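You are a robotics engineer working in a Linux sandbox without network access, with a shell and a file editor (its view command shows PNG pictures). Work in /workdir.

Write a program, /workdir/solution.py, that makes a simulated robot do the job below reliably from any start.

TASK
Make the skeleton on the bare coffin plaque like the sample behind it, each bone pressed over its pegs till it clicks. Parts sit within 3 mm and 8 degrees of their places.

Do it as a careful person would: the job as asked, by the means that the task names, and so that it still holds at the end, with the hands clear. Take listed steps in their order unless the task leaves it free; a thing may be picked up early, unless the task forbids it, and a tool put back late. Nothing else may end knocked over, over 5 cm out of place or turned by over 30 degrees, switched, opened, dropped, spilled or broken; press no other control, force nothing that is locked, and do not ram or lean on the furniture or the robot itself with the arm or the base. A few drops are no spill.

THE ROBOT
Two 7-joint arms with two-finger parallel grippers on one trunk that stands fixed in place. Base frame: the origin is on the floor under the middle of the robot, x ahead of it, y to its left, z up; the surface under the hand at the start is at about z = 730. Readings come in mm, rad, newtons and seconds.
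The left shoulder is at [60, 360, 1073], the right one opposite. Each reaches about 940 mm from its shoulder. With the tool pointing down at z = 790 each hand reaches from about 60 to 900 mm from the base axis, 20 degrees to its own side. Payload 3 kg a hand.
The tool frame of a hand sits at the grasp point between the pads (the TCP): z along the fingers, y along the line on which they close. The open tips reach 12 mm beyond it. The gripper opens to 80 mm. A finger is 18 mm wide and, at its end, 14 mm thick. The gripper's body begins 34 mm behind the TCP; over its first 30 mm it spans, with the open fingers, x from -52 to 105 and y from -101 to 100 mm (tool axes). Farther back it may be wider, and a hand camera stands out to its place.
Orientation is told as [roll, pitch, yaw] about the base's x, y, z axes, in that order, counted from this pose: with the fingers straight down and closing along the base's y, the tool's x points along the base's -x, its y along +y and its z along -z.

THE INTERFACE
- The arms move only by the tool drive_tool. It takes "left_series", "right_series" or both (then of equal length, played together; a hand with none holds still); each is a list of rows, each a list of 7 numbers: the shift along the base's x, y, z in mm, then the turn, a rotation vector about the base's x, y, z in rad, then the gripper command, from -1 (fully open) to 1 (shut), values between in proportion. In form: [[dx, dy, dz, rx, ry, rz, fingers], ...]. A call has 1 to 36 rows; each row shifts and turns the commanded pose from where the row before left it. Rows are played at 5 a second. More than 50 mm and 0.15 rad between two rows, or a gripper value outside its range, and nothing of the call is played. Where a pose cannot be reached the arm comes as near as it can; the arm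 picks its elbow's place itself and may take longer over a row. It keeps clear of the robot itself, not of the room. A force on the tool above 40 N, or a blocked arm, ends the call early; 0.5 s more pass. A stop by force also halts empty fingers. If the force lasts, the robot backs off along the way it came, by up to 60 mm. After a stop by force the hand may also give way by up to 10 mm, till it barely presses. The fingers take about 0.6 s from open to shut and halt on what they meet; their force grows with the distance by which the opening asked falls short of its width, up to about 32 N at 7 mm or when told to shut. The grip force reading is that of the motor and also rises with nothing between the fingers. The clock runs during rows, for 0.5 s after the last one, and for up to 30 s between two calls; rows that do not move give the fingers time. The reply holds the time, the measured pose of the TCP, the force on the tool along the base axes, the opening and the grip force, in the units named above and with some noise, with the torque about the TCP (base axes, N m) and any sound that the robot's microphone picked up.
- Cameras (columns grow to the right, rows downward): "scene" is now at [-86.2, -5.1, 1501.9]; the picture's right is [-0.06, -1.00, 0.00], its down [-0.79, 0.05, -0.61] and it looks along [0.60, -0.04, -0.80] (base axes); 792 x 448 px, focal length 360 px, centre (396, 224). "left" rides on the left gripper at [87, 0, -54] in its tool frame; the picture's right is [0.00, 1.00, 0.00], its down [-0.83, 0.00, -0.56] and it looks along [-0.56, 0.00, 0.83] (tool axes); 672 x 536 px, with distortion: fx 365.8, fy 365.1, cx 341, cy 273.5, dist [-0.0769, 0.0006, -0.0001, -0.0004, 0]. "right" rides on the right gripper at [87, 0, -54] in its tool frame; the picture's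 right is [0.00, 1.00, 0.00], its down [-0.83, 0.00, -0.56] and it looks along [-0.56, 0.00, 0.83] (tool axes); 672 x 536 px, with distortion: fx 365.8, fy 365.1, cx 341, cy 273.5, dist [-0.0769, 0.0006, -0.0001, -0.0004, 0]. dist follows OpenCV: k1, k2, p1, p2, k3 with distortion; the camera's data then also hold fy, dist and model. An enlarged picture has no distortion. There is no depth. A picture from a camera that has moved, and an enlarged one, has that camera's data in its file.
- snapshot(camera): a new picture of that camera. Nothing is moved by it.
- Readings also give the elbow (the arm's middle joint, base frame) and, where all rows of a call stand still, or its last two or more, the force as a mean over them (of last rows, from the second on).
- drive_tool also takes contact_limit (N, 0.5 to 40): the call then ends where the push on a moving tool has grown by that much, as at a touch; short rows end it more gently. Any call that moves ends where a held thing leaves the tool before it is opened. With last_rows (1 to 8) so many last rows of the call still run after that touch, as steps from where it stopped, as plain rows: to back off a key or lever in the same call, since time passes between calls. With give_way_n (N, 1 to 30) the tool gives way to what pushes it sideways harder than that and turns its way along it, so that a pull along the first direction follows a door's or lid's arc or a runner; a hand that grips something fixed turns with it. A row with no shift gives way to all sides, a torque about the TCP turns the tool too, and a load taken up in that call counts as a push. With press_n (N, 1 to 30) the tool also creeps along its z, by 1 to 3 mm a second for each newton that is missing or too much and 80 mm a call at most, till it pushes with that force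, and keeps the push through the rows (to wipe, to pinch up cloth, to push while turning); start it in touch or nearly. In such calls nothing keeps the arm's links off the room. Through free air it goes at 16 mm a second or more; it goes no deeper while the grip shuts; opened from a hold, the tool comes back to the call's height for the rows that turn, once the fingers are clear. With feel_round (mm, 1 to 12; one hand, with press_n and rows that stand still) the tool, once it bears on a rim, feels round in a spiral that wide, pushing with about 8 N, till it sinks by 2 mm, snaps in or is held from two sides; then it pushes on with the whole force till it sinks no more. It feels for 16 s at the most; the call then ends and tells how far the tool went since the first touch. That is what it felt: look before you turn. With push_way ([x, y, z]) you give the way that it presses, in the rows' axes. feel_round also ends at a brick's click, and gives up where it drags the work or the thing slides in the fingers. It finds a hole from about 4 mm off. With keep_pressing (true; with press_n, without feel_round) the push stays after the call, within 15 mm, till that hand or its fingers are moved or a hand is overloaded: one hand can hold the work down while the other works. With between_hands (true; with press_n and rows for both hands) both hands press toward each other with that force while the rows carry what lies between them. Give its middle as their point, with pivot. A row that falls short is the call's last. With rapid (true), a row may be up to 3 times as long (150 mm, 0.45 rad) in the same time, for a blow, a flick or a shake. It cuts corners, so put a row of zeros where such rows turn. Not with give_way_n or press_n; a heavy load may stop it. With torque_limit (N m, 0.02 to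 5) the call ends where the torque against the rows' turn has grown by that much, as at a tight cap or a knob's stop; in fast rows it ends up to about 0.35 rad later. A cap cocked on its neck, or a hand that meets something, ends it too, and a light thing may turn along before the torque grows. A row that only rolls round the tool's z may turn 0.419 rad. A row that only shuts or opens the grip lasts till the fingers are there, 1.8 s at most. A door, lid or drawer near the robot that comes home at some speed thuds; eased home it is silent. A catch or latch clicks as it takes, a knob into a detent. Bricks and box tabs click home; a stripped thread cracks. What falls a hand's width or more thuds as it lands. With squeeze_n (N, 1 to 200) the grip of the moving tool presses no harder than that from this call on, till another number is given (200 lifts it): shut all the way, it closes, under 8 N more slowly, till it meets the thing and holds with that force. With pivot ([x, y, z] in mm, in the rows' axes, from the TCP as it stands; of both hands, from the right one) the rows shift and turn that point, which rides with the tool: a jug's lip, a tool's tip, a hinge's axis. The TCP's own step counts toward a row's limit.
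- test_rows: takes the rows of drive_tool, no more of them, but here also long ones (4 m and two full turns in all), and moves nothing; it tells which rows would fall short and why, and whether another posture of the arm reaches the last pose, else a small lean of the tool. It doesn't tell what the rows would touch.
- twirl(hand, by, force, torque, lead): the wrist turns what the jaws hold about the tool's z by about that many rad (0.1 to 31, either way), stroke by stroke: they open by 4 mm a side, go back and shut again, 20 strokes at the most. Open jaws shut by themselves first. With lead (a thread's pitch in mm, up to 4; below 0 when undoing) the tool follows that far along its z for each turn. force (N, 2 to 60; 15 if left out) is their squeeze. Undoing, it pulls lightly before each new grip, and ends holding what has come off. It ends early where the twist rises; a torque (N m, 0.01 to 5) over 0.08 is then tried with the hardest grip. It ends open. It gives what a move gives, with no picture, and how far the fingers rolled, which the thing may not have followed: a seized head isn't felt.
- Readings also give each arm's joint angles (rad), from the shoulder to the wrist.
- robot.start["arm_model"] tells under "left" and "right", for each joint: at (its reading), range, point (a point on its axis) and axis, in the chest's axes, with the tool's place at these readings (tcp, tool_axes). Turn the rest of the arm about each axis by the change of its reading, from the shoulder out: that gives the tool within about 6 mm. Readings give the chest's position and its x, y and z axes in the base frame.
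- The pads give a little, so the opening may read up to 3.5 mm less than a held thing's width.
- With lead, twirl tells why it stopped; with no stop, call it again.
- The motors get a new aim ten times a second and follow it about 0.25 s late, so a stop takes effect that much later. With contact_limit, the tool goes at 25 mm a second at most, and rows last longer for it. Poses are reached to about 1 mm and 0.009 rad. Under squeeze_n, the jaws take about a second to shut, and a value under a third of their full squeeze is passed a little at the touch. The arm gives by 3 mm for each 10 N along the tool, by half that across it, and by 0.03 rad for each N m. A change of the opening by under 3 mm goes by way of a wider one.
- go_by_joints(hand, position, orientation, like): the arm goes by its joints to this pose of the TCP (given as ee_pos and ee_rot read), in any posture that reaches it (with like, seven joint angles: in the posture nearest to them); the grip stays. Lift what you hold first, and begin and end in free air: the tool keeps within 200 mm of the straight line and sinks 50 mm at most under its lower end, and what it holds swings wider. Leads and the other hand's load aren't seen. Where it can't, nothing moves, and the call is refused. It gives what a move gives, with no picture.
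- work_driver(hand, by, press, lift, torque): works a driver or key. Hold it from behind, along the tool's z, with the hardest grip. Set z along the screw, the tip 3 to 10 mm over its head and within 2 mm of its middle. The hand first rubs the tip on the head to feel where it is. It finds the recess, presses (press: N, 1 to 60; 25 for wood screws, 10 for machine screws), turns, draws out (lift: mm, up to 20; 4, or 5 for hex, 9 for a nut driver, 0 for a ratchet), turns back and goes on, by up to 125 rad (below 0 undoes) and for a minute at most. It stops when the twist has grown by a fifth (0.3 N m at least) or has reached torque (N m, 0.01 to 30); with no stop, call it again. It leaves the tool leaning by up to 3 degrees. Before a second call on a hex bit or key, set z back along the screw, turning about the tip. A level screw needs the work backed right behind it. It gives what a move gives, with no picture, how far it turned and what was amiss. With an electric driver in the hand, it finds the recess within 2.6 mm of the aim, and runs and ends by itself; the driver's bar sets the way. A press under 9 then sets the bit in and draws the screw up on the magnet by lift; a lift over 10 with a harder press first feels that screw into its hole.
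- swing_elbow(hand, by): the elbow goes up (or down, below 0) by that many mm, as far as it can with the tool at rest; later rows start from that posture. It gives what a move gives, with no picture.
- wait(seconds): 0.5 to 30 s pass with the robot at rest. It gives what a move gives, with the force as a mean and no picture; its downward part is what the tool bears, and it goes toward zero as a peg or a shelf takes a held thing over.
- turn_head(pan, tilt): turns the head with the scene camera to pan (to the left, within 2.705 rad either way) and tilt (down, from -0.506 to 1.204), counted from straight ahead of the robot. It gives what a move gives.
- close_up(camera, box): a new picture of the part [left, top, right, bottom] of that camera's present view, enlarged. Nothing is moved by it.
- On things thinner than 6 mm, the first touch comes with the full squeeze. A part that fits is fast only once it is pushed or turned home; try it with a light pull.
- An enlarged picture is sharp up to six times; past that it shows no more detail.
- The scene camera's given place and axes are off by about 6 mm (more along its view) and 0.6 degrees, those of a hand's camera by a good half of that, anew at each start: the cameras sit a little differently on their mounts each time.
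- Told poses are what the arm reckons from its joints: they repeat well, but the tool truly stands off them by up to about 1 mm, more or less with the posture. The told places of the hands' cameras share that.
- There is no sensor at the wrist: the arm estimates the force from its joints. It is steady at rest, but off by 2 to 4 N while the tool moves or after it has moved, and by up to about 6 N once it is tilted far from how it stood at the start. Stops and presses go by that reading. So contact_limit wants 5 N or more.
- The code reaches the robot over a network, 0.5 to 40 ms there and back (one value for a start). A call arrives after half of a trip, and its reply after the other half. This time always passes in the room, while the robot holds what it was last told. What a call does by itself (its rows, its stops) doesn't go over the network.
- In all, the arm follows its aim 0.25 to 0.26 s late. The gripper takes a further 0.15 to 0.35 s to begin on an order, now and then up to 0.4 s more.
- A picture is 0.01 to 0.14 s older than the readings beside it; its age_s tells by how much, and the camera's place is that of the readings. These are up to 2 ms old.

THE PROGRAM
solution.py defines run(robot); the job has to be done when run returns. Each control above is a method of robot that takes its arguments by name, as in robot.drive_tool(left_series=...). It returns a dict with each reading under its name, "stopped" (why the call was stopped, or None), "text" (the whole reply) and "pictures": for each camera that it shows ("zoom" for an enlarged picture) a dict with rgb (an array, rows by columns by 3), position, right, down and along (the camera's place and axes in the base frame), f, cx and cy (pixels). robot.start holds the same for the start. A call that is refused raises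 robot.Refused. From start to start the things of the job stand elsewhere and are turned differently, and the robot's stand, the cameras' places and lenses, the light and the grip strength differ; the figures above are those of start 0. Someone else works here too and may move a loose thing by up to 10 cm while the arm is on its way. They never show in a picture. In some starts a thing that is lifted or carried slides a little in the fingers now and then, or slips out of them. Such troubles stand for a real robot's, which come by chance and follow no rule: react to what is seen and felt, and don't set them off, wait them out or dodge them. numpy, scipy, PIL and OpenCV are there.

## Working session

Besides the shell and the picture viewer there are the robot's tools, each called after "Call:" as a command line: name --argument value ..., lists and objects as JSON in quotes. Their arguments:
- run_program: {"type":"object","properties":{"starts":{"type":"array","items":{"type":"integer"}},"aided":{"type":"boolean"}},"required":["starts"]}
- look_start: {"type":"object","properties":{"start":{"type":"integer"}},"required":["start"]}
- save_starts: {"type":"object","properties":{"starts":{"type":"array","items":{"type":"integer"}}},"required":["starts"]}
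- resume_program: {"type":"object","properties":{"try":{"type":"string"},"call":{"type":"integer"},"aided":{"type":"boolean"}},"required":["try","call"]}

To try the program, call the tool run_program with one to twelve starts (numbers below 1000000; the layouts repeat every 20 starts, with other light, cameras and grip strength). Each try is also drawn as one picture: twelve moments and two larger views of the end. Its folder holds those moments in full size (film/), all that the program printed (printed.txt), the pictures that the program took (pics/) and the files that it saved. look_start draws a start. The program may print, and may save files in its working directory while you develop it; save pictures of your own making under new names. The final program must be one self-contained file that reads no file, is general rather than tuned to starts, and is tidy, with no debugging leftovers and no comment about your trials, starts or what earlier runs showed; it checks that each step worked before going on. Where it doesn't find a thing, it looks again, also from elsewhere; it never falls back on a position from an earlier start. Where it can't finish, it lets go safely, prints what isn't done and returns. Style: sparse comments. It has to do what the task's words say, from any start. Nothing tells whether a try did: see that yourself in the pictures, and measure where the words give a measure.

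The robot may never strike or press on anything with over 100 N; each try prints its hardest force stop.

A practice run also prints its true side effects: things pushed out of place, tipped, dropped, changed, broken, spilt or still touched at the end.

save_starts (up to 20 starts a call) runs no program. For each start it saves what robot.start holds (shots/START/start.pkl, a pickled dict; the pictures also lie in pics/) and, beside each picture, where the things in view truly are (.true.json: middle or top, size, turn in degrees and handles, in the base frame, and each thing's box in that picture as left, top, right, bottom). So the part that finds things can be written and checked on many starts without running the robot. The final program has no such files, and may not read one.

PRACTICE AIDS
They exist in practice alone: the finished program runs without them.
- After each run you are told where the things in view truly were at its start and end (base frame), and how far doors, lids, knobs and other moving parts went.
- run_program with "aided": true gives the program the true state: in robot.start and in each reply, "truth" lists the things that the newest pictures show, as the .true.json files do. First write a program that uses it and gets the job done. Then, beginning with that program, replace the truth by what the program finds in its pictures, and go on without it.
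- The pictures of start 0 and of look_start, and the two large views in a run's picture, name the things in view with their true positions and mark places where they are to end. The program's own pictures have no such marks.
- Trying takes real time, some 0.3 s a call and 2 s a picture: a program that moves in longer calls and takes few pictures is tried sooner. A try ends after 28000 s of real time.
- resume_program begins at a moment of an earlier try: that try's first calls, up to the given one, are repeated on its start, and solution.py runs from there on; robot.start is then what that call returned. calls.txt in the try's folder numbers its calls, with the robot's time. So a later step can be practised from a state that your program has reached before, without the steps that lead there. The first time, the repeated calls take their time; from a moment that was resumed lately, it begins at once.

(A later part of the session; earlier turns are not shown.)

```bash
cd /workdir; awk '$1>=125 && $1<=186' runs/017_start16/log.txt | cut -c1-170; cat runs/017_start16/printed.txt; for r in 12 17 19; do echo == $r; awk '/PLAN skull/{p=1} /PRESSED skull/{p=0} p' runs/017_start$r/log.txt | cut -c1-150 | tail -24; done
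```

```text
 126.7      at [-0.22 -0.01  2.94] [-0.09  0.08 -0.15] F [-0.4  1.1  0.6]
 126.7    !! drive_tool ['heard: snap'] call 86
 128.4      at [ 0.08  0.09 -0.46] [ 0.17  0.19 -0.04] F [-1.4  0.5  2.8]
 132.0       fit track_plaque plaque #22 0.69 352 [ 0.05 -0.27 -0.04 -0.04 -0.43  0.05]
 132.0   PRESSED rib cage True 1 1
 132.0 -- call 89
 132.0 PLAN skull [ 758. -274.  740.  114.] 0.0 ('right', (3, 0, 42, 0), 1, 30)  seat
 141.7       fit sight skull #23 0.78 408 [ 0.16  0.02 -0.   -0.    0.   -0.13]
 147.4       fit view_held skull #24 0.84 381 [ 0.09  0.68 -0.15 -0.16 -0.34  0.51]
 149.0   pick True gap 40.5 of 41.8
 158.7       fit view_held skull #25 0.76 382 [-1.31 -0.88 -0.18  0.26 -0.5  -1.07]
 158.7       fit track_plaque plaque #25 0.75 260 [ 0.05  0.67  0.94 -0.   -0.41 -0.2 ]
 159.9       fit view_held skull #26 0.78 382 [-0.4  -0.   -0.14  0.29  0.05 -0.16]
 159.9       fit track_plaque plaque #26 0.83 195 [-0.24 -0.49  0.59 -0.02 -0.38  0.14]
 161.1      at [-0.16  0.36  9.69] [ 0.11 -0.11  0.06] F [-0.2 -0.1  0.9]
 163.2      at [0.04 0.66 5.79] [ 0.11 -0.11  0.06] F [-1.8  0.   4.7]
 165.3       fit view_held skull #27 0.75 382 [-0.26  0.17  0.18  0.34  0.33 -0.13]
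 165.3       fit track_plaque plaque #27 0.72 256 [ 0.19  0.25  1.02  0.01 -0.44 -0.11]
 166.5       fit view_held skull #28 0.78 383 [ 0.28 -0.5  -0.11  0.27  0.01 -0.05]
 166.5       fit track_plaque plaque #28 0.80 191 [-0.   -0.53  0.67 -0.03 -0.43  0.12]
 167.8      at [-0.8  -0.01 10.36] [-0.13  0.02 -0.16] F [-0.2  0.5  0.3]
 169.9      at [-0.2   0.39  5.36] [ 0.18  0.42 -0.02] F [-1.9 -1.2  5.1]
 171.8      at [1.9  0.29 2.46] [ 0.15  0.82 -0.08] F [-1.  -2.3 11.6]
 173.1      at [1.7  0.49 2.26] [ 0.27  0.93 -0.08] F [-3.2 -4.1 13.6]
 178.0       fit track_plaque plaque #29 0.80 184 [ 0.39  0.58  1.37  0.01 -0.47  0.11]
 178.0       fit sits skull #29 0.84 408 [-1.44 -0.04 -1.1   0.29 -0.21 -0.47]
 181.6    !! drive_tool ['heard: snap'] call 127
 184.2      at [ 2.8  -0.61  6.06] [ 0.17 -6.47 -2.08] F [1.5 0.  2.9]
 185.5   touch right [732.05  84.8  760.95] 758.7865262715891
 185.5   PRESSED skull True 2 2
 185.5 -- call 128
 185.5 PLAN hip bone [ 655. -299.  740.   10.] 6.0 ('right', (2, 0, 52, 0), 0, 15)  seat
All bones clicked home and were seen in place.
== 12
 244.3 PLAN skull [ 464. -349.  739.  139.] 0.6 ('right', (3, -18, 42, 0), 1, 30)  seat
 247.5       fit sight skull #36 0.74 406 [-0.02  0.03 -0.01 -0.    0.   -0.34]
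 253.5       fit view_held skull #37 0.83 381 [-0.59 -0.39 -0.1   0.18 -0.25 -0.59]
 255.2   pick True gap 39.4 of 41.8
 262.4       fit view_held skull #38 0.78 379 [-0.61  1.57 -0.13  0.15 -0.33 -0.26]
 262.4       fit track_plaque plaque #38 0.67 269 [ 0.41 -0.68  0.88  0.17 -0.31 -0.09]
 263.7       fit view_held skull #39 0.76 378 [ 0.27  0.24 -0.28  0.16 -0.08 -0.02]
 263.7       fit track_plaque plaque #39 0.77 223 [ 0.11  0.32  0.83  0.25 -0.44 -0.06]
 265.0      at [-0.18 -0.2   9.77] [ 0.07 -0.25  0.29] F [ 0.5  0.6 -0.4]
 267.2      at [0.52 0.7  5.97] [-0.31  0.03 -0.06] F [-0.9  0.3  5.8]
 269.4       fit view_held skull #40 0.75 377 [-0.23  0.22 -0.19  0.1  -0.02 -0.02]
 269.4       fit track_plaque plaque #40 0.69 265 [-0.11 -0.04  0.73  0.28 -0.37  0.08]
 270.7       fit view_held skull #41 0.74 378 [-0.21  0.11  0.19  0.17  0.39 -0.02]
 270.7       fit track_plaque plaque #41 0.75 214 [ 0.04  0.2   0.95  0.25 -0.46 -0.07]
 272.0      at [-0.62  0.08 10.48] [-0.09 -0.19  0.09] F [ 0.1  0.  -0.3]
 274.3      at [0.98 0.78 5.88] [ 0.08 -0.01  0.28] F [-1.  -1.   6.6]
 274.3    !! drive_tool ['heard: snap'] call 182
 278.9    !! right stopped in row 3 (right hand): it sank and bears again, or is held from two sides; the commanded pose is now t [655.4 -12.5 765.6] 
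 282.6       fit track_plaque plaque #42 0.65 251 [-0.97  0.56  1.12  0.07 -0.41  0.56]
== 17
 156.8 PLAN skull [ 741. -381.  739. -175.] 1.6 ('right', (3, 0, 42, 0), 1, 22)  seat
 167.7       fit sight skull #26 0.81 408 [ 0.19  0.03 -0.01  0.   -0.    0.62]
 173.6       fit view_held skull #27 0.82 385 [ 0.1   1.05 -0.01 -0.01 -0.24  0.59]
 175.3   pick True gap 40.4 of 41.8
 181.1       fit view_held skull #28 0.80 384 [ 1.92 -2.42  0.14  0.09 -0.02 -0.13]
 181.1       fit track_plaque plaque #28 0.84 351 [ 2.36 -0.93  1.04  0.   -0.48 -0.15]
 182.3       fit view_held skull #29 0.79 382 [ 0.13  0.42  0.02  0.14 -0.42 -0.36]
 182.3       fit track_plaque plaque #29 0.92 274 [ 0.07  0.22  0.73 -0.04 -0.38  0.05]
 183.6      at [-0.22 -0.43 10.17] [-0.18  0.18  0.18] F [-1.3  0.4 -0.3]
 185.7      at [-0.52  0.87  5.87] [ 0.26 -0.22 -0.2 ] F [-0.6  1.1  5.9]
 187.8       fit view_held skull #30 0.78 382 [ 0.33 -0.16 -0.14  0.16 -0.21  0.01]
 187.8       fit track_plaque plaque #30 0.83 352 [ 0.16  0.06  0.43  0.03 -0.47 -0.05]
 189.1       fit view_held skull #31 0.83 383 [-0.19 -0.31  0.12  0.21  0.7  -0.64]
 189.1       fit track_plaque plaque #31 0.92 292 [-0.11 -0.23  0.92 -0.01 -0.48  0.07]
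 190.3      at [ 0.07 -0.56  9.75] [ 0.2   0.1  -0.02] F [-0.4  0.6 -0.5]
 192.4      at [0.87 0.14 6.15] [ 0.08  0.16 -0.02] F [-0.7 -0.7  3.8]
 192.4    !! drive_tool ['heard: snap'] call 135
 196.6    !! right stopped in row 3 (right hand): it sank and bears again, or is held from two sides; the commanded pose is now t [761.6 -14.5 765.2] 
 200.2       fit track_plaque plaque #32 0.84 338 [-0.87  0.7   1.29  0.03 -0.51  0.35]
== 19
 134.6 PLAN skull [ 868. -155.  739.  -25.] 4.3 ('right', (3, 18, 42, 0), 1, 30)  seat
 146.7       fit sight skull #23 0.80 406 [ 0.01  0.01 -0.01  0.   -0.    0.29]
 152.5       fit view_held skull #24 0.84 380 [-0.45  0.43 -0.08 -0.1  -0.18  0.46]
 154.1   pick True gap 40.0 of 41.8
 156.7       fit view_held skull #25 0.68 380 [ 0.15 -0.41  0.25  0.15  0.72 -0.4 ]
 156.7       fit track_plaque plaque #25 0.66 285 [ 1.67 -0.78  1.12 -0.25 -0.41  0.36]
 157.9       fit view_held skull #26 0.73 379 [ 0.27 -0.45  0.33  0.55  0.24 -0.85]
 157.9       fit track_plaque plaque #26 0.72 231 [ 0.01 -0.04  1.14 -0.19 -0.46  0.08]
 159.1      at [-0.07 -0.84 10.31] [0.36 0.18 0.02] F [-0.3  0.7 -0.9]
 161.2      at [0.03 0.26 5.51] [-0.04  0.12 -0.17] F [-3.2 -1.5  4.5]
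 163.3       fit view_held skull #27 0.75 379 [-0.01  0.16 -0.21  0.44 -0.23 -0.04]
 163.3       fit track_plaque plaque #27 0.67 286 [-0.   -0.03  0.79 -0.11 -0.38  0.05]
 164.7       fit view_held skull #28 0.77 379 [-0.24 -0.18  0.35  0.47  0.01 -0.24]
 164.7       fit track_plaque plaque #28 0.71 231 [ 0.04 -0.36  1.01 -0.21 -0.45  0.01]
 165.9      at [ 0.56 -0.77 10.31] [-0.62  0.2  -0.07] F [ 0.1  1.  -0.7]
 168.0      at [-0.24  0.43  5.71] [-0.08 -0.07  0.19] F [-1.7 -1.2  3.9]
 168.0    !! drive_tool ['heard: snap'] call 117
 170.7    !! right stopped in row 3 (right hand): it sank and bears again, or is held from two sides; the commanded pose is now t [806.5  83.1 764.2] 
 174.3       fit track_plaque plaque #29 0.70 253 [ 0.34  0.43  1.34  0.04 -0.45  0.04]
```

```bash
cd /workdir; ls dev; cat dev/build.sh; wc -l dev/p1.py dev/p2.py dev/p3.py; cat dev/p1.py
```

```text
ba.pkl
ba.py
base.py
brief.py
build.sh
dbg.py
e1.py
e2.py
e3.py
e4.py
e5.py
ed.py
kit.py
mkres.py
p1.py
p2.py
p3.py
rect.pkl
resid.py
shapes.py
show.py
sol.py
t1.py
t2.py
t3.py
tex.py
x1.py
x2.py
x3.py
x4.py
cd /workdir
if [ "$1" = final ]; then cat dev/p1.py dev/p2.py dev/p3.py > solution.py; else cat dev/p1.py dev/p2.py dev/p3.py dev/dbg.py $1 > solution.py; fi
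cat dev/p1.py dev/p2.py dev/p3.py > dev/sol.py; python3 -c "import ast;ast.parse(open('solution.py').read())"
  503 dev/p1.py
  232 dev/p2.py
  665 dev/p3.py
 1400 total
"""Builds the skeleton on the coffin plaque, guided by the two hand cameras.

Lengths are in mm. A bone's frame lies on its underside midway between its holes, the plaque's in
the middle of its face; x points to the head. The hand's frame sits at the TCP, with z up the hand,
y along the closing line and the camera on the -x side.
"""
import re
from collections import namedtuple
from contextlib import suppress
from itertools import product

import cv2
import numpy as np
from scipy.ndimage import gaussian_filter, gaussian_filter1d, map_coordinates, maximum_filter
from scipy.optimize import least_squares
from scipy.spatial.transform import Rotation

DEG = np.pi / 180
UP = np.array([0.0, 0.0, 1.0])
TABLE = 730.0
BOARD, PLATE, PEG, THICK = 9.0, 8.0, 8.0, 11.0
HOLE_RADIUS, PEG_TOP_RADIUS = 2.85, 1.8
BORDER = [(-157.5, 50.2), (83.7, 77.5), (157.2, 38.5)]
BORDER_WIDTH = 2.3
SAMPLE_RISE = 60 * DEG
TIP_GAP = 3.2
CARRY = 32.0
HOVER = 60.0


# ---------------------------------------------------------------- geometry

def frame(position=(0, 0, 0), yaw=0.0, pitch=0.0, roll=0.0):
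    pose = np.eye(4)
    pose[:3, :3] = Rotation.from_euler('xyz', [roll, pitch, yaw]).as_matrix()
    pose[:3, 3] = position
    return pose


def twist(six):
    pose = np.zeros(six.shape[:-1] + (1, 1)) + np.eye(4)
    pose[..., :3, :3] = Rotation.from_rotvec(six[..., 3:]).as_matrix()
    pose[..., :3, 3] = six[..., :3]
    return pose


def untwist(pose):
    return np.r_[pose[:3, 3], Rotation.from_matrix(pose[:3, :3]).as_rotvec()]


def inverse(pose):
    return np.linalg.inv(pose)


def apply(pose, points):
    return np.asarray(points, float) @ pose[:3, :3].T + pose[:3, 3]


def apply_each(poses, points):
    return points @ np.swapaxes(poses[..., :3, :3], -1, -2) + poses[..., None, :3, 3]


def shifted(pose, x=0.0, y=0.0, z=0.0):
    moved = pose.copy()
    moved[..., :3, 3] += (x, y, z)
    return moved


def heading(pose):
    return np.arctan2(pose[1, 0], pose[0, 0])


def tilt(pose):
    return np.arccos(np.clip(pose[2, 2], -1, 1))


def apart(a, b):
    return np.linalg.norm(a[:2, 3] - b[:2, 3])


def unit(vector):
    return vector / (np.linalg.norm(vector, axis=-1, keepdims=True) + 1e-12)


def dot(a, b):
    return (a * b).sum(-1)


def wrap(angle):
    return (angle + np.pi) % (2 * np.pi) - np.pi


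def at_height(points, z):
    points = np.asarray(points, float)
    return np.concatenate([points[..., :2], np.full(points.shape[:-1] + (1,), float(z))], -1)


def lattice(*axes):
    return np.stack(np.meshgrid(*axes, indexing='ij'), -1).astype(float)


def circle(count):
    turn = np.arange(count) * 2 * np.pi / count
    return np.c_[np.cos(turn), np.sin(turn)]


def disc(radius):
    return cv2.getStructuringElement(cv2.MORPH_ELLIPSE, (2 * int(radius) + 1,) * 2)


# ---------------------------------------------------------------- the kit

def flat_edges(points, normals, channel='tone'):
    normals = at_height(normals, 0)
    return points, np.cross(UP, normals), normals, channel


# The fingers close through (x, 0), along y after a turn and a roll in degrees; lift keeps them higher.
Grip = namedtuple('Grip', 'x turn width roll lift', defaults=(0, 0))
REVERSE = frame((0, 0, THICK), roll=np.pi)


class Kind:
    """A kind of bone. Shapes are given for y >= 0 and mirrored. The grips in seat_grips leave room
    for the fingers on the plaque."""
    SCALE, HALF = 10, 450

    def __init__(self, name, hole, body, marks=(), eye=0.0, seat_grips=(), cross_grip=None, reversible=False):
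        self.name, self.reversible = name, reversible
        self.holes = np.array([hole, np.negative(hole)], float)
        self.spot = eye or HOLE_RADIUS
        self.mask = (cv2.GaussianBlur(self.draw(body).astype(np.float32), (0, 0), 5) > .5).astype(np.uint8)
        self.rim, self.rim_normals = self.trace(self.mask, 10)
        dark = self.draw([('oval', x, y, self.spot, self.spot) for x, y in self.holes] + list(marks))
        self.marks, outward = self.trace(dark, 7)
        self.mark_normals = -outward
        bores = self.draw([('oval', x, y, HOLE_RADIUS + 0.5, HOLE_RADIUS + 0.5) for x, y in self.holes])
        self.ink = self.points_in(dark > bores, 0.3, 0.5, THICK)
        self.blank = self.points_in(self.mask > dark, 1.2, 1.0, THICK)
        self.corners = np.vstack([self.rim, at_height(self.rim, THICK)])
        self.middle = (self.corners.min(0) + self.corners.max(0)) / 2
        inset = (self.rim - self.rim_normals)[::4]
        self.body = np.vstack([at_height(inset, 1), at_height(inset, THICK - 1), self.points_in(self.mask, 2, 3, THICK / 2)])
        self.seat_grips = list(seat_grips)
        self.grips = self.seat_grips + [cross_grip, Grip(self.middle[0], 0, THICK, roll=90)]

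    def draw(self, shapes):
        image = np.zeros((2 * self.HALF + 1,) * 2, np.uint8)
        for shape, *size in shapes:
            if shape == 'bar':
                points = [(size[0], 0), (size[0], size[2]), (size[1], size[2]), (size[1], 0)]
            elif shape == 'oval':
                points = circle(90) * size[2:] + size[:2]
            else:
                points = size[1:] if shape == 'line' else size
            pixels = np.round((np.array(points)[:, ::-1] * self.SCALE + self.HALF) * 16).astype(np.int32)
            if shape == 'line':
                cv2.polylines(image, [pixels], False, 1, round(size[0] * self.SCALE), shift=4)
            else:
                cv2.fillPoly(image, [pixels], 1, shift=4)
        return image | image[:, ::-1]

    def trace(self, mask, step):
        contours = cv2.findContours(mask, cv2.RETR_EXTERNAL, cv2.CHAIN_APPROX_NONE)[0]
        cells = np.vstack([c[::step, 0, ::-1] for c in contours])
        slopes = np.gradient(cv2.GaussianBlur(mask.astype(np.float32), (0, 0), 3))
        normals = -np.stack([s[cells[:, 0], cells[:, 1]] for s in slopes], 1)
        normals /= np.linalg.norm(normals, axis=1, keepdims=True) + 1e-9
        return at_height((cells - self.HALF) / self.SCALE, 0), at_height(normals, 0)

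    def points_in(self, mask, inset, pitch, z):
        step = round(pitch * self.SCALE)
        cells = np.argwhere(cv2.erode(mask.astype(np.uint8), disc(inset * self.SCALE))[::step, ::step]) * step
        return at_height((cells - self.HALF) / self.SCALE, z)

    def bottom(self, pose):
        return apply(pose, self.corners)[:, 2].min()

    def rests(self, hold):
        """For each lean of the hand at release, in whole degrees: the bone's tilt once it has rolled
        to rest, how far it has to roll, and how high its middle then is."""
        leans = np.arange(360)
        ups = (twist(np.outer(leans * DEG, [0, 0, 0, 0, 1, 0])) @ inverse(hold))[:, 2, :3]
        height = ((self.middle - self.corners) @ ups.T).max(0)
        downhill = np.argmin([np.roll(height, 1), height, np.roll(height, -1)], 0) - 1
        rest = leans
        for _ in range(120):
            rest = rest + downhill[rest % 360]
        return np.arccos(np.clip(ups[rest % 360, 2], -1, 1)) / DEG, np.abs(rest - leans), height[rest % 360]

    def contains(self, points, margin=0.0):
        cells = np.clip(np.round(points[..., :2] * self.SCALE + self.HALF).astype(int), 0, 2 * self.HALF)
        return (self.mask[cells[..., 0], cells[..., 1]] > 0) & (np.abs(points[..., 2] - THICK / 2) < THICK / 2 + margin)

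    def edges(self, eye):
        """The edges seen from eye: points, tangents, the way to the darker side, and the colour channel."""
        facing = dot(eye - self.rim, self.rim_normals) > 0
        slope = unit(eye - self.middle)[2]
        parts = []
        for z, cap, in_view in ((THICK - 0.4, UP, eye[2] > THICK), (0.3, -UP, eye[2] < 0)):
            normals = self.rim_normals[facing != in_view]
            parts.append((at_height(self.rim[facing != in_view], z), np.cross(UP, normals), normals + cap))
        turning = (facing != np.roll(facing, 1)) & (abs(slope) < 0.7)
        for z in np.arange(1.5, THICK - 1):
            parts.append((at_height(self.rim[turning], z), np.tile(UP, (turning.sum(), 1)), self.rim_normals[turning]))
        points, tangents, outward = map(np.vstack, zip(*parts))
        rays = (points + 0.5 * outward)[:, None] + unit(eye - points)[:, None] * np.geomspace(2, 40, 7)[:, None]
        seen = ~self.contains(rays, -0.5).any(1)
        groups = [(points[seen], tangents[seen], outward[seen], 'tone')]
        if slope > 0.3:
            groups.append(flat_edges(at_height(self.marks, THICK), self.mark_normals))
        elif slope < -0.3:
            groups += [flat_edges(at_height(hole + HOLE_RADIUS * circle(24), 0), -circle(24)) for hole in self.holes]
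        return groups


def limb(name, hole, half_width, knob, marks=(), lift=0.0):
    x, y, radius = knob
    body = [('bar', -x, x, half_width), ('oval', x, y, radius, radius), ('oval', -x, y, radius, radius)]
    return Kind(name, (hole, 0), body, marks, seat_grips=[Grip(0, 0, 2 * half_width, lift=lift)],
                cross_grip=Grip(0, 90, 2 * (x + radius)), reversible=True)


SKULL = Kind('skull', (0, 9), [('oval', 3, 0, 18, 21), ('bar', -26.8, -10, 11.9)],
             [('poly', (-6.5, 0), (-13, 3), (-13, 0)), ('line', .9, (-21, 0), (-21, 9.6)),
              ('line', .9, (-17.4, 2), (-24.6, 2)), ('line', .9, (-17.4, 6), (-24.6, 6))],
             eye=6.6, seat_grips=[Grip(3, turn, 41.8) for turn in (0, 18, -18)], cross_grip=Grip(-3, 90, 47.8))
RIBS = Kind('rib cage', (19, 0),
            [('poly', (27, 0), (27, 6), (23.7, 9), (24.8, 20), (17.6, 27), (-1.8, 28), (-19.7, 20),
              (-17.3, 7), (-26.9, 7), (-26.9, 0))],
            [('line', 2.8, (16, 5), (15.5, 13), (12, 22)), ('line', 2.8, (8, 5), (7.5, 14), (4, 24)),
             ('line', 2.8, (0, 5), (-.5, 14), (-4, 23)), ('line', 2.8, (-8, 5), (-8.5, 12), (-12, 19))],
            seat_grips=[Grip(1, 0, 56)], cross_grip=Grip(0, 90, 54))
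HIP = Kind('hip bone', (0, 13), [('oval', 1.8, 12.7, 11.8, 13.1), ('oval', -4.2, 0, 10, 16)], [('oval', -6.2, 0, 3.6, 2.7)],
           eye=5.4, seat_grips=[Grip(2, 0, 51.8)], cross_grip=Grip(0, 90, 27.5))
UPPER_ARM = limb('upper arm bone', 14.6, 5.2, (15.6, 3.5, 5.8), lift=1.2)
THIGH = limb('thigh bone', 24.2, 6.1, (25, 4.1, 6.8))
SHIN = limb('shin bone', 18.8, 6.5, (19.7, 3.6, 6.1), [('oval', 0, 0, 11.1, 1.45)])
FOREARM = Kind('forearm bone', (16, 0),
               [('bar', -17, 17, 6.1), ('oval', 17, 3.4, 5.8, 5.8), ('oval', -17, 3.4, 5.8, 5.8),
                ('oval', -29.5, 0, 12.2, 11)],
               [('oval', 0, 0, 9.1, 1.45), ('line', 1.2, (-28.7, 0), (-40, 0)), ('line', 1.2, (-28.7, 5), (-38, 5.7))],
               seat_grips=[Grip(0, 0, 12.2)], cross_grip=Grip(-9.5, 90, 64.5))
FOOT = Kind('foot bone', (5.5, 0), [('poly', (11.9, 0), (11.9, 7), (1.5, 7), (-10.5, 12), (-18.6, 11), (-18.6, 0))],
            [('line', 1.2, (-12.9, 2.1), (-17, 2.3)), ('line', 1.2, (-12.9, 6.2), (-17, 6.6))],
            seat_grips=[Grip(9.5, 0, 14)], cross_grip=Grip(-3.4, 90, 30.5))
KINDS = [SKULL, RIBS, HIP, UPPER_ARM, THIGH, SHIN, FOREARM, FOOT]


class Seat:
    def __init__(self, kind, x, y=0.0):
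        self.kind, self.pose = kind, frame((x, y, 0))
        self.name = ('left ' if y > 0 else 'right ' if y < 0 else '') + kind.name


# In the order of work: wide bones before their neighbours, and feet before shins, for the fingers' sake.
SEATS = [Seat(RIBS, 71.7), Seat(SKULL, 129.7), Seat(HIP, 27.7)] + [
    Seat(kind, x, side * y) for side in (-1, 1) for kind, x, y in
    [(THIGH, -22.5, 19), (FOOT, -124.4, 19), (SHIN, -83.4, 19), (UPPER_ARM, 72.6, 56), (FOREARM, 24.5, 56)]]
CORNERS = at_height(BORDER + [(x, -y) for x, y in BORDER[::-1]], 0)


def within_border(points, margin):
    inward = np.cross(UP, unit(np.roll(CORNERS, 1, 0) - CORNERS))
    return (dot(points[:, None] - CORNERS, inward * np.sign(dot(-CORNERS, inward))[:, None]) > -margin).all(1)


class Plaque:
    """The plaque's edges: its orange border, the bare pegs' tops and the bones on the filled seats."""

    def __init__(self, filled=(), covered=None):
        self.filled, self.covered = list(filled), covered

    def edges(self, eye):
        points, normals = [], []
        for a, b in zip(CORNERS, np.roll(CORNERS, 1, 0)):
            along, length = unit(b - a), np.linalg.norm(b - a)
            for normal in np.cross(along, [[0, 0, 1], [0, 0, -1]]):
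                line = a + np.arange(4, length - 3, 3)[:, None] * along + normal * BORDER_WIDTH / 2
                points.append(line)
                normals.append(np.tile(normal, (len(line), 1)))
        groups = [flat_edges(np.vstack(points), np.vstack(normals), 'orange')]
        ring = at_height(circle(12), 0)
        for seat in SEATS:
            place = seat.pose[:3, 3]
            if seat in self.filled:
                groups += [(p[::3] + place, t[::3], n[::3], c) for p, t, n, c in seat.kind.edges(eye - place)]
            elif seat is not self.covered:
                tops = at_height(seat.kind.holes, PEG) + place
                groups += [flat_edges(top + ring * PEG_TOP_RADIUS, ring) for top in tops]
        return groups


# ---------------------------------------------------------------- seeing

class Picture:
    """An undistorted picture of a hand camera, with the hand's pose and opening."""

    def __init__(self, data, arm):
        self.rgb = cv2.GaussianBlur(data['rgb'].astype(np.float32), (0, 0), 0.7)
        self.f, self.centre = data['f'], np.array([data['cx'], data['cy']])
        self.told = np.eye(4)
        self.told[:3, :3] = Rotation.from_matrix(np.c_[data['right'], data['down'], data['along']]).as_matrix()
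        self.told[:3, 3] = data['position']
        self.camera = self.told @ arm.mount
        self.hand, self.gap = arm.pose, arm.gap
        red, blue = self.rgb[..., 0], self.rgb[..., 2]
        self.channels = {'tone': 2 * np.log(red + 12) - np.log(blue + 12),
                         'orange': 1.5 * (red - blue) / (red + blue + 40)}

    @property
    def eye(self):
        return self.camera[:3, 3]

    def project(self, points):
        local = apply(inverse(self.camera), points)
        return local[..., :2] / np.maximum(local[..., 2:], 1e-3) * self.f + self.centre

    def shows(self, points):
        """Which points are inside the picture and not behind a finger."""
        pixels = self.project(points)
        seen = ((pixels > 4) & (pixels < np.array(self.rgb.shape[1::-1]) - 5)).all(-1)
        for side, (low, high, inner, outer) in product((1, -1), [(-12.5, 9, -.3, 15), (9, 45, 4, 27)]):
            box = lattice([-10.5, 10.5], side * (self.gap / 2 + np.array([inner, outer])), [low, high]).reshape(-1, 3)
            hull = cv2.convexHull(self.project(apply(self.hand, box)).astype(np.float32))[:, 0]
            behind = np.ones(seen.shape, bool)
            for a, step in zip(hull, np.roll(hull, -1, 0) - hull):
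                behind &= step[0] * (pixels[..., 1] - a[1]) > step[1] * (pixels[..., 0] - a[0])
            seen &= ~behind
        return seen

    def warp(self, image, points):
        return cv2.remap(image, np.clip(self.project(points), -9, 9999).astype(np.float32), None,
                         cv2.INTER_LINEAR, borderMode=cv2.BORDER_REPLICATE)

    def find_edges(self, model, pose, reach):
        """For each visible edge point of the model: how the six pose changes move it along its
        normal, how far off the picture shows it, how clear that edge is, and the size of a pixel."""
        eye = apply(inverse(pose), self.eye)
        groups = model.edges(eye)
        points, tangents, outward = (np.vstack([g[i] for g in groups]) for i in range(3))
        channel = np.repeat([g[3] for g in groups], [len(g[0]) for g in groups])
        seen = self.shows(apply(pose, points))
        points, channel, sight = points[seen], channel[seen], points[seen] - eye
        normals = unit(np.cross(tangents[seen], sight))
        normals *= np.sign(dot(normals, outward[seen]))[:, None]
        pixel = np.linalg.norm(sight, axis=1) / self.f
        step = np.maximum(reach, 2.5 * pixel) / 15
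        offsets = np.arange(-17, 18) * step[:, None]
        pixels = self.project(apply(pose, points[:, None] + offsets[..., None] * normals[:, None]))
        profile = np.zeros(offsets.shape)
        for name, image in self.channels.items():
            chosen = pixels[channel == name]
            profile[channel == name] = map_coordinates(image, [chosen[..., 1], chosen[..., 0]], order=1, mode='nearest')
        fall = -gaussian_filter1d(profile, 1.2, order=1, mode='nearest')
        peaks = (fall[:, 2:-2] > fall[:, 1:-3]) & (fall[:, 2:-2] >= fall[:, 3:-1])
        best = (fall[:, 2:-2] * peaks * (1 - .5 * np.abs(np.linspace(-1, 1, 31)))).argmax(1) + 2
        before, top, after = (fall[np.arange(len(fall)), best + i] for i in (-1, 0, 1))
        off = (best - 17 + np.clip((after - before) / (2 * (2 * top - before - after) + 1e-9), -.5, .5)) * step
        clarity = np.clip(top * np.maximum(pixel / step, 3) / 0.05 - 0.3, 0, 1) * peaks.any(1)
        return np.c_[normals, np.cross(points, normals)], off, clarity, pixel


class Fit:
    """A model's pose fitted to pictures. spread is the trust in the guess, in mm and degrees, in
    the model's frame; score is the share of its visible edges that the pictures bear out."""

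    def __init__(self, pictures, model, guess, spread, reach=3.0):
        prior = np.diag(1 / (np.array(spread) * [1, 1, 1, DEG, DEG, DEG]) ** 2)
        self.pose, self.score, self.count = guess, 0.0, 0
        for search in (reach, reach, reach / 2, 1.2, 0.8, 0.8):
            slopes, off, clarity, pixel = map(np.concatenate, zip(*[
                picture.find_edges(model, self.pose, search) for picture in pictures]))
            self.count = len(off)
            if self.count < 25:
                self.score = 0.0
                return
            noise = np.hypot(0.12, 0.35 * pixel)
            drift, change = untwist(inverse(guess) @ self.pose), np.zeros(6)
            for tolerance in np.geomspace(search / 1.5, search / 5, 5):
                miss = (off - slopes @ change) / np.maximum(tolerance, noise)
                weight = clarity / (1 + miss ** 2) ** 2 / noise ** 2 / 4
                information = slopes.T @ (slopes * weight[:, None]) + prior
                change = np.linalg.solve(information, slopes.T @ (weight * off) - prior @ drift)
            self.pose = self.pose @ twist(change)
            self.score = np.mean(clarity * (np.abs(off - slopes @ change) < 2.4 * noise))


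def match_border(picture, plane, half, turns):
    """The best match of the plaque's border within half (x, y) of a plane's origin: score and pose."""
    xs, ys = (np.arange(-h - 180, h + 181, 3.0) for h in half)
    points = apply(plane, at_height(lattice(xs, ys), 0))
    lines = cv2.morphologyEx(picture.channels['orange'], cv2.MORPH_TOPHAT, disc(7))
    lines = cv2.dilate(np.clip(lines / 0.4 - 0.3, 0, 1), disc(1))
    flat = cv2.GaussianBlur(picture.warp(lines, points) * picture.shows(points), (0, 0), 1.2)
    best = (-1.0, plane)
    for turn in turns:
        template = np.zeros((121, 121), np.float32)
        corners = apply(frame(yaw=turn), CORNERS)[:, 1::-1] / 3 + 60
        cv2.polylines(template, [np.round(corners).astype(np.int32)], True, 1.0)
        _, score, _, (j, i) = cv2.minMaxLoc(cv2.matchTemplate(flat, template / template.sum(), cv2.TM_CCORR))
        if score > best[0]:
            best = (score, plane @ frame((xs[i + 60], ys[j + 60], 0), turn))
    return best


def fit_mount(views, plaque, slack):
    """The camera's mounting error and the plaque's pose that suit the views best, and the miss that is left.
    A view is the camera's told pose, points of the plaque, and where it saw them. slack: doubt of the height."""
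    def misses(x):
        parts = []
        for told, points, seen in views:
            model = apply(inverse(told @ twist(x[:6])) @ frame(x[6:9], x[9]), points)
            parts.append((model * seen[:, 2:] / model[:, 2:] - seen).ravel() / np.sqrt(len(points)))
        return np.concatenate(parts)

    x = least_squares(lambda x: np.r_[misses(x) / 0.25, x[:3] / 5, x[3:6] / 0.006, (x[8] - plaque[2, 3]) / slack],
                      np.r_[np.zeros(6), plaque[:3, 3], heading(plaque)]).x
    return twist(x[:6]), frame(x[6:9], x[9]), np.linalg.norm(misses(x)) / np.sqrt(len(views))


def detect_bones(picture, kinds, middle, half, level):
    """Bones lying at about this level within half of middle, as (kind, fit), the surest first.
    Each dark spot is tried as a hole of each kind, at every turn."""
    axis = np.arange(-half - 50, half + 50, 0.5)
    points = at_height(lattice(axis + middle[0], axis + middle[1]), level + THICK)
    tone, seen = picture.warp(picture.channels['tone'], points), picture.shows(points)
    slopes = np.stack(np.gradient(cv2.GaussianBlur(tone, (0, 0), 1.4)), -1)
    slopes *= (seen / (np.linalg.norm(slopes, axis=-1) + 0.015))[..., None]
    radius = np.linalg.norm(lattice(*[np.arange(-9, 9.5, 0.5)] * 2), axis=-1)
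    turns = circle(90)
    spins = np.stack([turns, turns[:, ::-1] * [-1, 1]], 1)
    guesses = []
    for kind in kinds:
        core, ring = radius < kind.spot - 0.3, np.abs(radius - kind.spot - 1.2) < 0.8
        darkness = cv2.filter2D(tone, -1, ring / ring.sum() - core / core.sum()) * seen
        spots = np.argwhere((darkness == maximum_filter(darkness, 11)) & (darkness > 0.15))
        spots = spots[((spots > 100) & (spots < len(axis) - 100)).all(1)]
        spots = spots[np.argsort(-darkness[spots[:, 0], spots[:, 1]])[:70]]
        outline = np.vstack([kind.rim[::2], kind.marks[::3]])[:, :2]
        normals = np.vstack([kind.rim_normals[::2], kind.mark_normals[::3]])[:, :2] @ spins
        for hole in kind.holes:
            offsets = np.round((outline - hole) @ spins * 2).astype(int)
            for spot in spots:
                cells = np.clip(offsets + spot, 0, len(axis) - 1)
                agreement = -(slopes[cells[..., 0], cells[..., 1]] * normals).sum(-1).mean(1)
                best = agreement.argmax()
                if agreement[best] > 0.33:
                    place = points[spot[0], spot[1], :2] - hole @ spins[best]
                    guesses.append((agreement[best], kind, frame((*place, level), best * 4 * DEG)))
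    found = []
    for _, kind, guess in sorted(guesses, key=lambda g: -g[0])[:60]:
        if all(apart(guess, fit.pose) > 20 or (fit.score < 0.8 and other is not kind) for other, fit in found):
            fit = Fit([picture], kind, guess, (5, 5, 6, 2, 2, 5), 2.0)
            if fit.score > 0.55 and fit.count > 0.6 * (len(kind.rim) + len(kind.marks)):
                found.append((kind, fit))
    found.sort(key=lambda item: -item[1].score)
    return [item for i, item in enumerate(found) if all(apart(item[1].pose, f.pose) > 20 for _, f in found[:i])]


def marked_side_up(pictures, kind, pose, expected=UP):
    """Of a pose and its reverse, the one that puts the bone's marks where the pictures show them.
    Where they show none, the one whose face is nearer to the expected way."""
    def support(option):
        total = 0.01 * option[:3, 2] @ expected
        for picture in pictures:
            if len(kind.ink) and unit(apply(inverse(option), picture.eye))[2] > 0.3:
                ink, blank = (picture.warp(picture.channels['tone'], apply(option, points)[None])
                              for points in (kind.ink, kind.blank))
                total += np.median(blank) - ink.mean() - 0.1
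        return total

    return max((pose, pose @ REVERSE), key=support)


def fill_volume(kind, grid, volume, eyes):
    """Distinct poses in which the bone explains the most of a volume's evidence, by a random search."""
    random = np.random.default_rng(0)
    body, origin, pitch = kind.body - kind.middle, grid[0, 0, 0], grid[1, 1, 1] - grid[0, 0, 0]
    sights = unit(eyes - grid.mean((0, 1, 2)))
    areas = np.r_[np.ptp(kind.rim, axis=0)[1::-1] * THICK, kind.mask.sum() / kind.SCALE ** 2]

    def worth(poses):
        cells = np.moveaxis((apply_each(poses, body) - origin) / pitch, -1, 0)
        shown = (np.abs(sights @ poses[:, :3, :3]) @ areas).mean(1)
        return map_coordinates(volume, cells, order=1, cval=-1).mean(1) * shown

    smooth = gaussian_filter(volume, 3 / pitch)
    places = random.choice(grid[smooth >= smooth.max() - 0.35], 3000)
    poses = twist(np.c_[places, Rotation.from_quat(random.normal(size=(3000, 4))).as_rotvec()])
    scores = worth(poses)
    for step, keep in zip(np.geomspace(1, 0.06, 70), np.geomspace(3000, 60, 70).astype(int)):
        trials = poses @ twist(random.normal(size=(len(poses), 6)) * [5, 5, 5, .4, .4, .4] * step)
        values = worth(trials)
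        poses[values > scores] = trials[values > scores]
        scores = np.maximum(scores, values)
        best = np.argsort(-scores)[:keep]
        poses, scores = poses[best], scores[best]
    distinct = []
    for pose in poses[scores > 0] @ frame(-kind.middle):
        if all(kind.contains(apply(inverse(other) @ pose, kind.body)).mean() < 0.85 for other in distinct):
            distinct.append(pose)
    return distinct[:5]
```

```bash
cd /workdir; cat dev/p2.py
```

```text
# ---------------------------------------------------------------- the room

def hand_points(gap):
    """Points on the hand that could touch something; the body's are given some room."""
    fingers = [lattice(np.linspace(-9, 9, 5), side * (gap / 2 + np.array([0, 5, 10, 15])), [-12]) for side in (1, -1)]
    fingers += [lattice([-9, 9], side * (gap / 2 + np.array([0, 7, 15])), [-6, 0, 8]) for side in (1, -1)]
    body = [lattice([-36, 0, 36], np.linspace(-108, 108, 13), [32]),
            lattice([-38, 38], np.linspace(-108, 108, 7), [65, 100]),
            lattice([54], [-25, 0, 25], [48, 90]),
            lattice([-118, -97, -76], [-20, 0, 20], [48, 90])]
    wrist = [at_height(circle(12) * radius, z) for radius, z in ((90, 115), (90, 160), (70, 210), (65, 270))]
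    return np.vstack([part.reshape(-1, 3) for part in fingers + body + wrist])


class Ground:
    """A height map of the work place, 1 mm a cell. Until it is surveyed, all of it counts as high."""
    ORIGIN, SIZE = np.array([0, -900]), (1400, 1800)

    def __init__(self):
        self.level = TABLE + BOARD
        self.fixed = np.full(self.SIZE, self.level + 110, np.float32)
        self.mat = np.zeros(self.SIZE, np.uint8)
        self.heights = self.fixed
        self.sample = None

    def cells(self, points):
        cells = np.clip(np.round(points[..., :2] - self.ORIGIN).astype(int), 0, np.array(self.SIZE) - 1)
        return cells[..., 0], cells[..., 1]

    def paint(self, image, points, value):
        cv2.fillPoly(image, [np.stack(self.cells(points)[::-1], 1).astype(np.int32)], float(value))

    def add_sample(self, place):
        """place: on the mat under the middle of the leaning sample."""
        self.sample = place
        for x in range(-112, 92, 2):
            height = np.clip((x + 105) * np.tan(SAMPLE_RISE), 40, 300)
            self.paint(self.fixed, apply(place, [(x, -95, 0), (x, 95, 0), (95, 95, 0), (95, -95, 0)]), self.level + height)

    def survey(self, pictures, plaque, bones):
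        """Finds the mat, and bounds the things around it: a point is free if in some picture
        nothing but plain mat or table lies behind it."""
        step = 5
        grid = lattice(*[np.arange(0, n, step) + o + step // 2 for n, o in zip(self.SIZE, self.ORIGIN)])
        rises = np.arange(0, 160, 10)
        free = np.zeros((len(rises),) + grid.shape[:2], bool)
        mat = np.zeros(grid.shape[:2], bool)
        beside = apply(plaque, at_height(lattice(np.arange(-150, 151, 10), [-130, -110, 110, 130]), -PLATE))
        for picture in pictures:
            logs = np.log(cv2.GaussianBlur(picture.rgb, (0, 0), 1.2) + 12)
            blueness = logs[..., 2] - logs[..., 0]
            known = picture.shows(beside)
            blue = np.median(picture.warp(blueness, beside)[known]) if known.any() else 0.2
            rough = np.hypot(*np.gradient(logs, axis=(0, 1))).max(-1) > 0.02
            _, labels, stats, _ = cv2.connectedComponentsWithStats((~rough & (blueness > blue - 0.65)).astype(np.uint8))
            plain = (labels > 0) & (stats[labels, cv2.CC_STAT_AREA] > 4000)
            points = at_height(grid, self.level)
            mat |= (picture.warp(np.float32(plain & (blueness > blue - 0.13)), points) > 0.5) & picture.shows(points)
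            for i, rise in enumerate(rises):
                points = at_height(grid, self.level + rise)
                free[i] |= (picture.warp(np.float32(plain), points) > 0.9) & picture.shows(points)
        top = np.where(free.any(0), rises[free.argmax(0)], 300).astype(np.float32)
        top = cv2.dilate(np.where(top > 0, top, -BOARD), disc(1))
        self.fixed = np.kron(self.level + top, np.ones((step, step))).astype(np.float32)
        for bone in bones:
            around = apply(bone.pose, at_height(circle(24) * 62, 0))
            self.paint(self.fixed, around, self.level - BOARD)
        mat = cv2.morphologyEx(mat.astype(np.uint8), cv2.MORPH_OPEN, disc(3)) > 0
        mat &= np.linalg.norm(grid - plaque[:2, 3], axis=-1) < 600
        middle, size, turn = cv2.minAreaRect(np.vstack([grid[mat], beside.reshape(-1, 3)[:, :2]]).astype(np.float32))
        self.paint(self.mat, cv2.boxPoints((middle, size, turn)), 1)
        self.paint(self.fixed, cv2.boxPoints((middle, np.add(size, 60), turn)), self.level)
        self.fixed[:self.mat.any(1).argmax() + 10] = self.level
        self.add_sample(self.sample)

    def furnish(self, plaque, filled, bones):
        self.heights = self.fixed.copy()
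        face = plaque[2, 3]
        self.paint(self.heights, apply(plaque, CORNERS * [1.03, 1.07, 1]), face)
        for seat in SEATS:
            if seat in filled:
                self.paint(self.heights, apply(plaque @ seat.pose, seat.kind.rim), face + THICK)
            else:
                for hole in seat.kind.holes:
                    self.paint(self.heights, apply(plaque @ seat.pose, at_height(hole + circle(8) * 3, 0)), face + PEG)
        for bone in bones:
            rim = bone.kind.rim + 2 * bone.kind.rim_normals
            corners = apply(bone.pose, np.vstack([rim, at_height(rim, THICK)]))
            hull = cv2.convexHull(corners[:, :2].astype(np.float32))[:, 0]
            self.paint(self.heights, hull, corners[:, 2].max())

    def overlap(self, poses, points):
        """How deep the lowest of the hand's points lies in the map, for each pose."""
        world = apply_each(poses, points)
        return np.maximum((self.heights[self.cells(world)] - world[..., 2]).max(-1), 0)

    def free_spots(self, room=50, pitch=30):
        flat = (self.mat > 0) & (self.heights < self.level + 1)
        clear = cv2.distanceTransform(flat.astype(np.uint8), cv2.DIST_L2, 5) > room
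        return at_height(np.argwhere(clear[::pitch, ::pitch]) * pitch + self.ORIGIN, self.level)


# ---------------------------------------------------------------- the arms

NEVER = 1000.0


def interpolate(a, b, stride, extra_turns=0):
    """The poses after a, up to b, one for each row."""
    start, end = (Rotation.from_matrix(p[:3, :3]).as_euler('xyz') for p in (a, b))
    turn = wrap(end - start) + [0, 0, 2 * np.pi * extra_turns]
    shift = b[:3, 3] - a[:3, 3]
    count = int(max(np.linalg.norm(shift) / stride, np.linalg.norm(turn) / 0.125)) + 1
    return [frame(a[:3, 3] + t * shift, *(start + t * turn)[::-1]) for t in np.arange(1, count + 1) / count]


class Link:
    """Passes calls on to the robot, and counts the bones that were heard to click home and stay so."""

    def __init__(self, robot):
        self.robot, self.clicks = robot, 0

    def call(self, control, **arguments):
        reply = getattr(self.robot, control)(**arguments)
        for line in reply['text'].split('\n'):
            if line.startswith('heard'):
                self.clicks += len(re.findall(r'\b(?:snap|click)', line)) - len(re.findall(r'\bpop', line))
        return reply


class Arm:
    def __init__(self, link, name):
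        robot, self.link, self.name = link.robot, link, name
        self.side = 1 if name == 'left' else -1
        self.shoulder = np.add(robot.start['chest position'], robot.start['arm_model'][name]['point'][0])
        self.rest = frame((self.shoulder[0] + 350, self.shoulder[1] + 120 * self.side, TABLE + 260))
        self.mount = np.eye(4)
        self.opening = 80.0
        self.read(robot.start)

    def read(self, reply):
        self.pose = frame(reply[self.name + '_ee_pos'], *reply[self.name + '_ee_rot'][::-1])
        self.gap = reply[self.name + '_finger_gap']
        self.force = np.array(reply[self.name + '_force'])

    def posture(self, poses):
        """For an elbow-up arm: a cost that grows toward its limits, and the last joint's angle."""
        along = -poses[..., :3, 2]
        flange = poses[..., :3, 3] - 207 * along - self.shoulder
        forearm = flange
        for _ in range(6):
            offset = unit(forearm - dot(forearm, along)[..., None] * along)
            wrist = flange - 88 * offset
            span, outward = np.linalg.norm(wrist, axis=-1), unit(wrist * [1, 1, 0])
            fold = np.arccos(np.clip((span ** 2 + 392.8 ** 2 - 326.6 ** 2) / (2 * 392.8 * span), -1, 1))
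            slope = (np.arcsin(wrist[..., 2] / span) - fold - 0.21)[..., None]
            forearm = np.cos(slope) * outward + np.sin(slope) * [0, 0, 1]
        bend = np.arccos(np.clip(dot(forearm, along), -1, 1))
        roll = np.arccos(np.clip(dot(np.cross(offset, along), np.cross([0, 0, 1], outward)), -1, 1))
        last = wrap(self.side * np.arctan2(-dot(offset, poses[..., :3, 1]), dot(offset, poses[..., :3, 0])) + 0.79)
        cost = sum(np.maximum(excess, 0) ** 2 for excess in (
            (span - 675) / 20, (340 - span) / 40, (0.45 - bend) / 0.15, (roll - 1.0) / 0.25, (np.abs(last) - 2.3) / 0.15,
            (-self.side * poses[..., 1, 3] - 170) / 30))
        return cost + NEVER * ((span > 715) | (span < 200) | (np.abs(last) > 2.68) | (roll > 1.9)), last

    def rows(self, path, start):
        grip = float(np.clip(1 - self.opening / 40, -1, 1))
        return [(b[:3, 3] - a[:3, 3]).tolist() + Rotation.from_matrix(b[:3, :3] @ a[:3, :3].T).as_rotvec().tolist()
                + [grip] for a, b in zip([start] + path, path)]

    def can_follow(self, path):
        rows = self.rows(path[::-(len(path) // 36 + 1)][::-1], self.pose)
        try:
            return 'fall short' not in self.link.call('test_rows', **{self.name + '_series': rows})['text']
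        except self.link.robot.Refused:
            return False

    def follow(self, path, still=1, **options):
        """Drives through the poses; tells whether the arm got through without a stop."""
        rows = self.rows(path + [path[-1]] * still, self.pose)
        for i in range(0, len(rows), 36):
            reply = self.link.call('drive_tool', **{self.name + '_series': rows[i:i + 36]}, **options)
            self.read(reply)
            if reply['stopped']:
                return False
        return True

    def move(self, goal, stride=30, still=1, **options):
        return self.follow(interpolate(self.pose, goal, stride), still, **options)

    def rise(self, by):
        return self.move(shifted(self.pose, z=by), 15)

    def set_fingers(self, opening, still=3):
        self.opening = min(opening, 80)
        self.follow([self.pose], still)

    def grasp(self, width):
        """Meets the bone lightly, so that it centres itself, before the full squeeze."""
        self.set_fingers(width - 2, 1)
        self.set_fingers(0, 2)

    def picture(self, zoom=1.0, row=268):
        half_width, half_height = 336 / zoom, 268 / zoom
        row = np.clip(row, half_height, 536 - half_height)
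        box = [round(v) for v in (336 - half_width, row - half_height, 336 + half_width, row + half_height)]
        return Picture(self.link.call('close_up', camera=self.name, box=box)['pictures']['zoom'], self)

    def bearing(self, point):
        return np.arctan2(point[1] - self.shoulder[1], point[0] - self.shoulder[0])


def viewpoint(target, distance, yaw, lean):
    """The hand's pose whose camera looks at target from this distance."""
    return frame(target, yaw, lean) @ frame(np.array([-0.562, 0, 0.827]) * distance + [87, 0, -54])


def tips_at(point, yaw, lean):
    """The hand's pose whose fingers have their lowest edge at point."""
    return frame(point, yaw, lean) @ frame((-9 * np.sign(lean), 0, 12))


def hold_pose(pose, grip, flip, lean):
    """The hand's pose in the frame of a bone that lies at pose. For a bone that lies flat, the
    lowest edge of the fingers is just off the ground."""
    line = pose @ frame((grip.x, 0, THICK / 2), grip.turn * DEG, roll=grip.roll * DEG) @ frame(yaw=flip * np.pi)
    x, y, z = line[:3, 1]
    upright = frame(line[:3, 3], np.arctan2(-x, y), roll=np.clip(z, -0.15, 0.15))
    rise = 12 * np.cos(lean) + 9 * abs(np.sin(lean)) + TIP_GAP + grip.lift - THICK / 2
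    return inverse(pose) @ upright @ frame((5.5 * np.sin(lean), 0, rise), pitch=lean)
```

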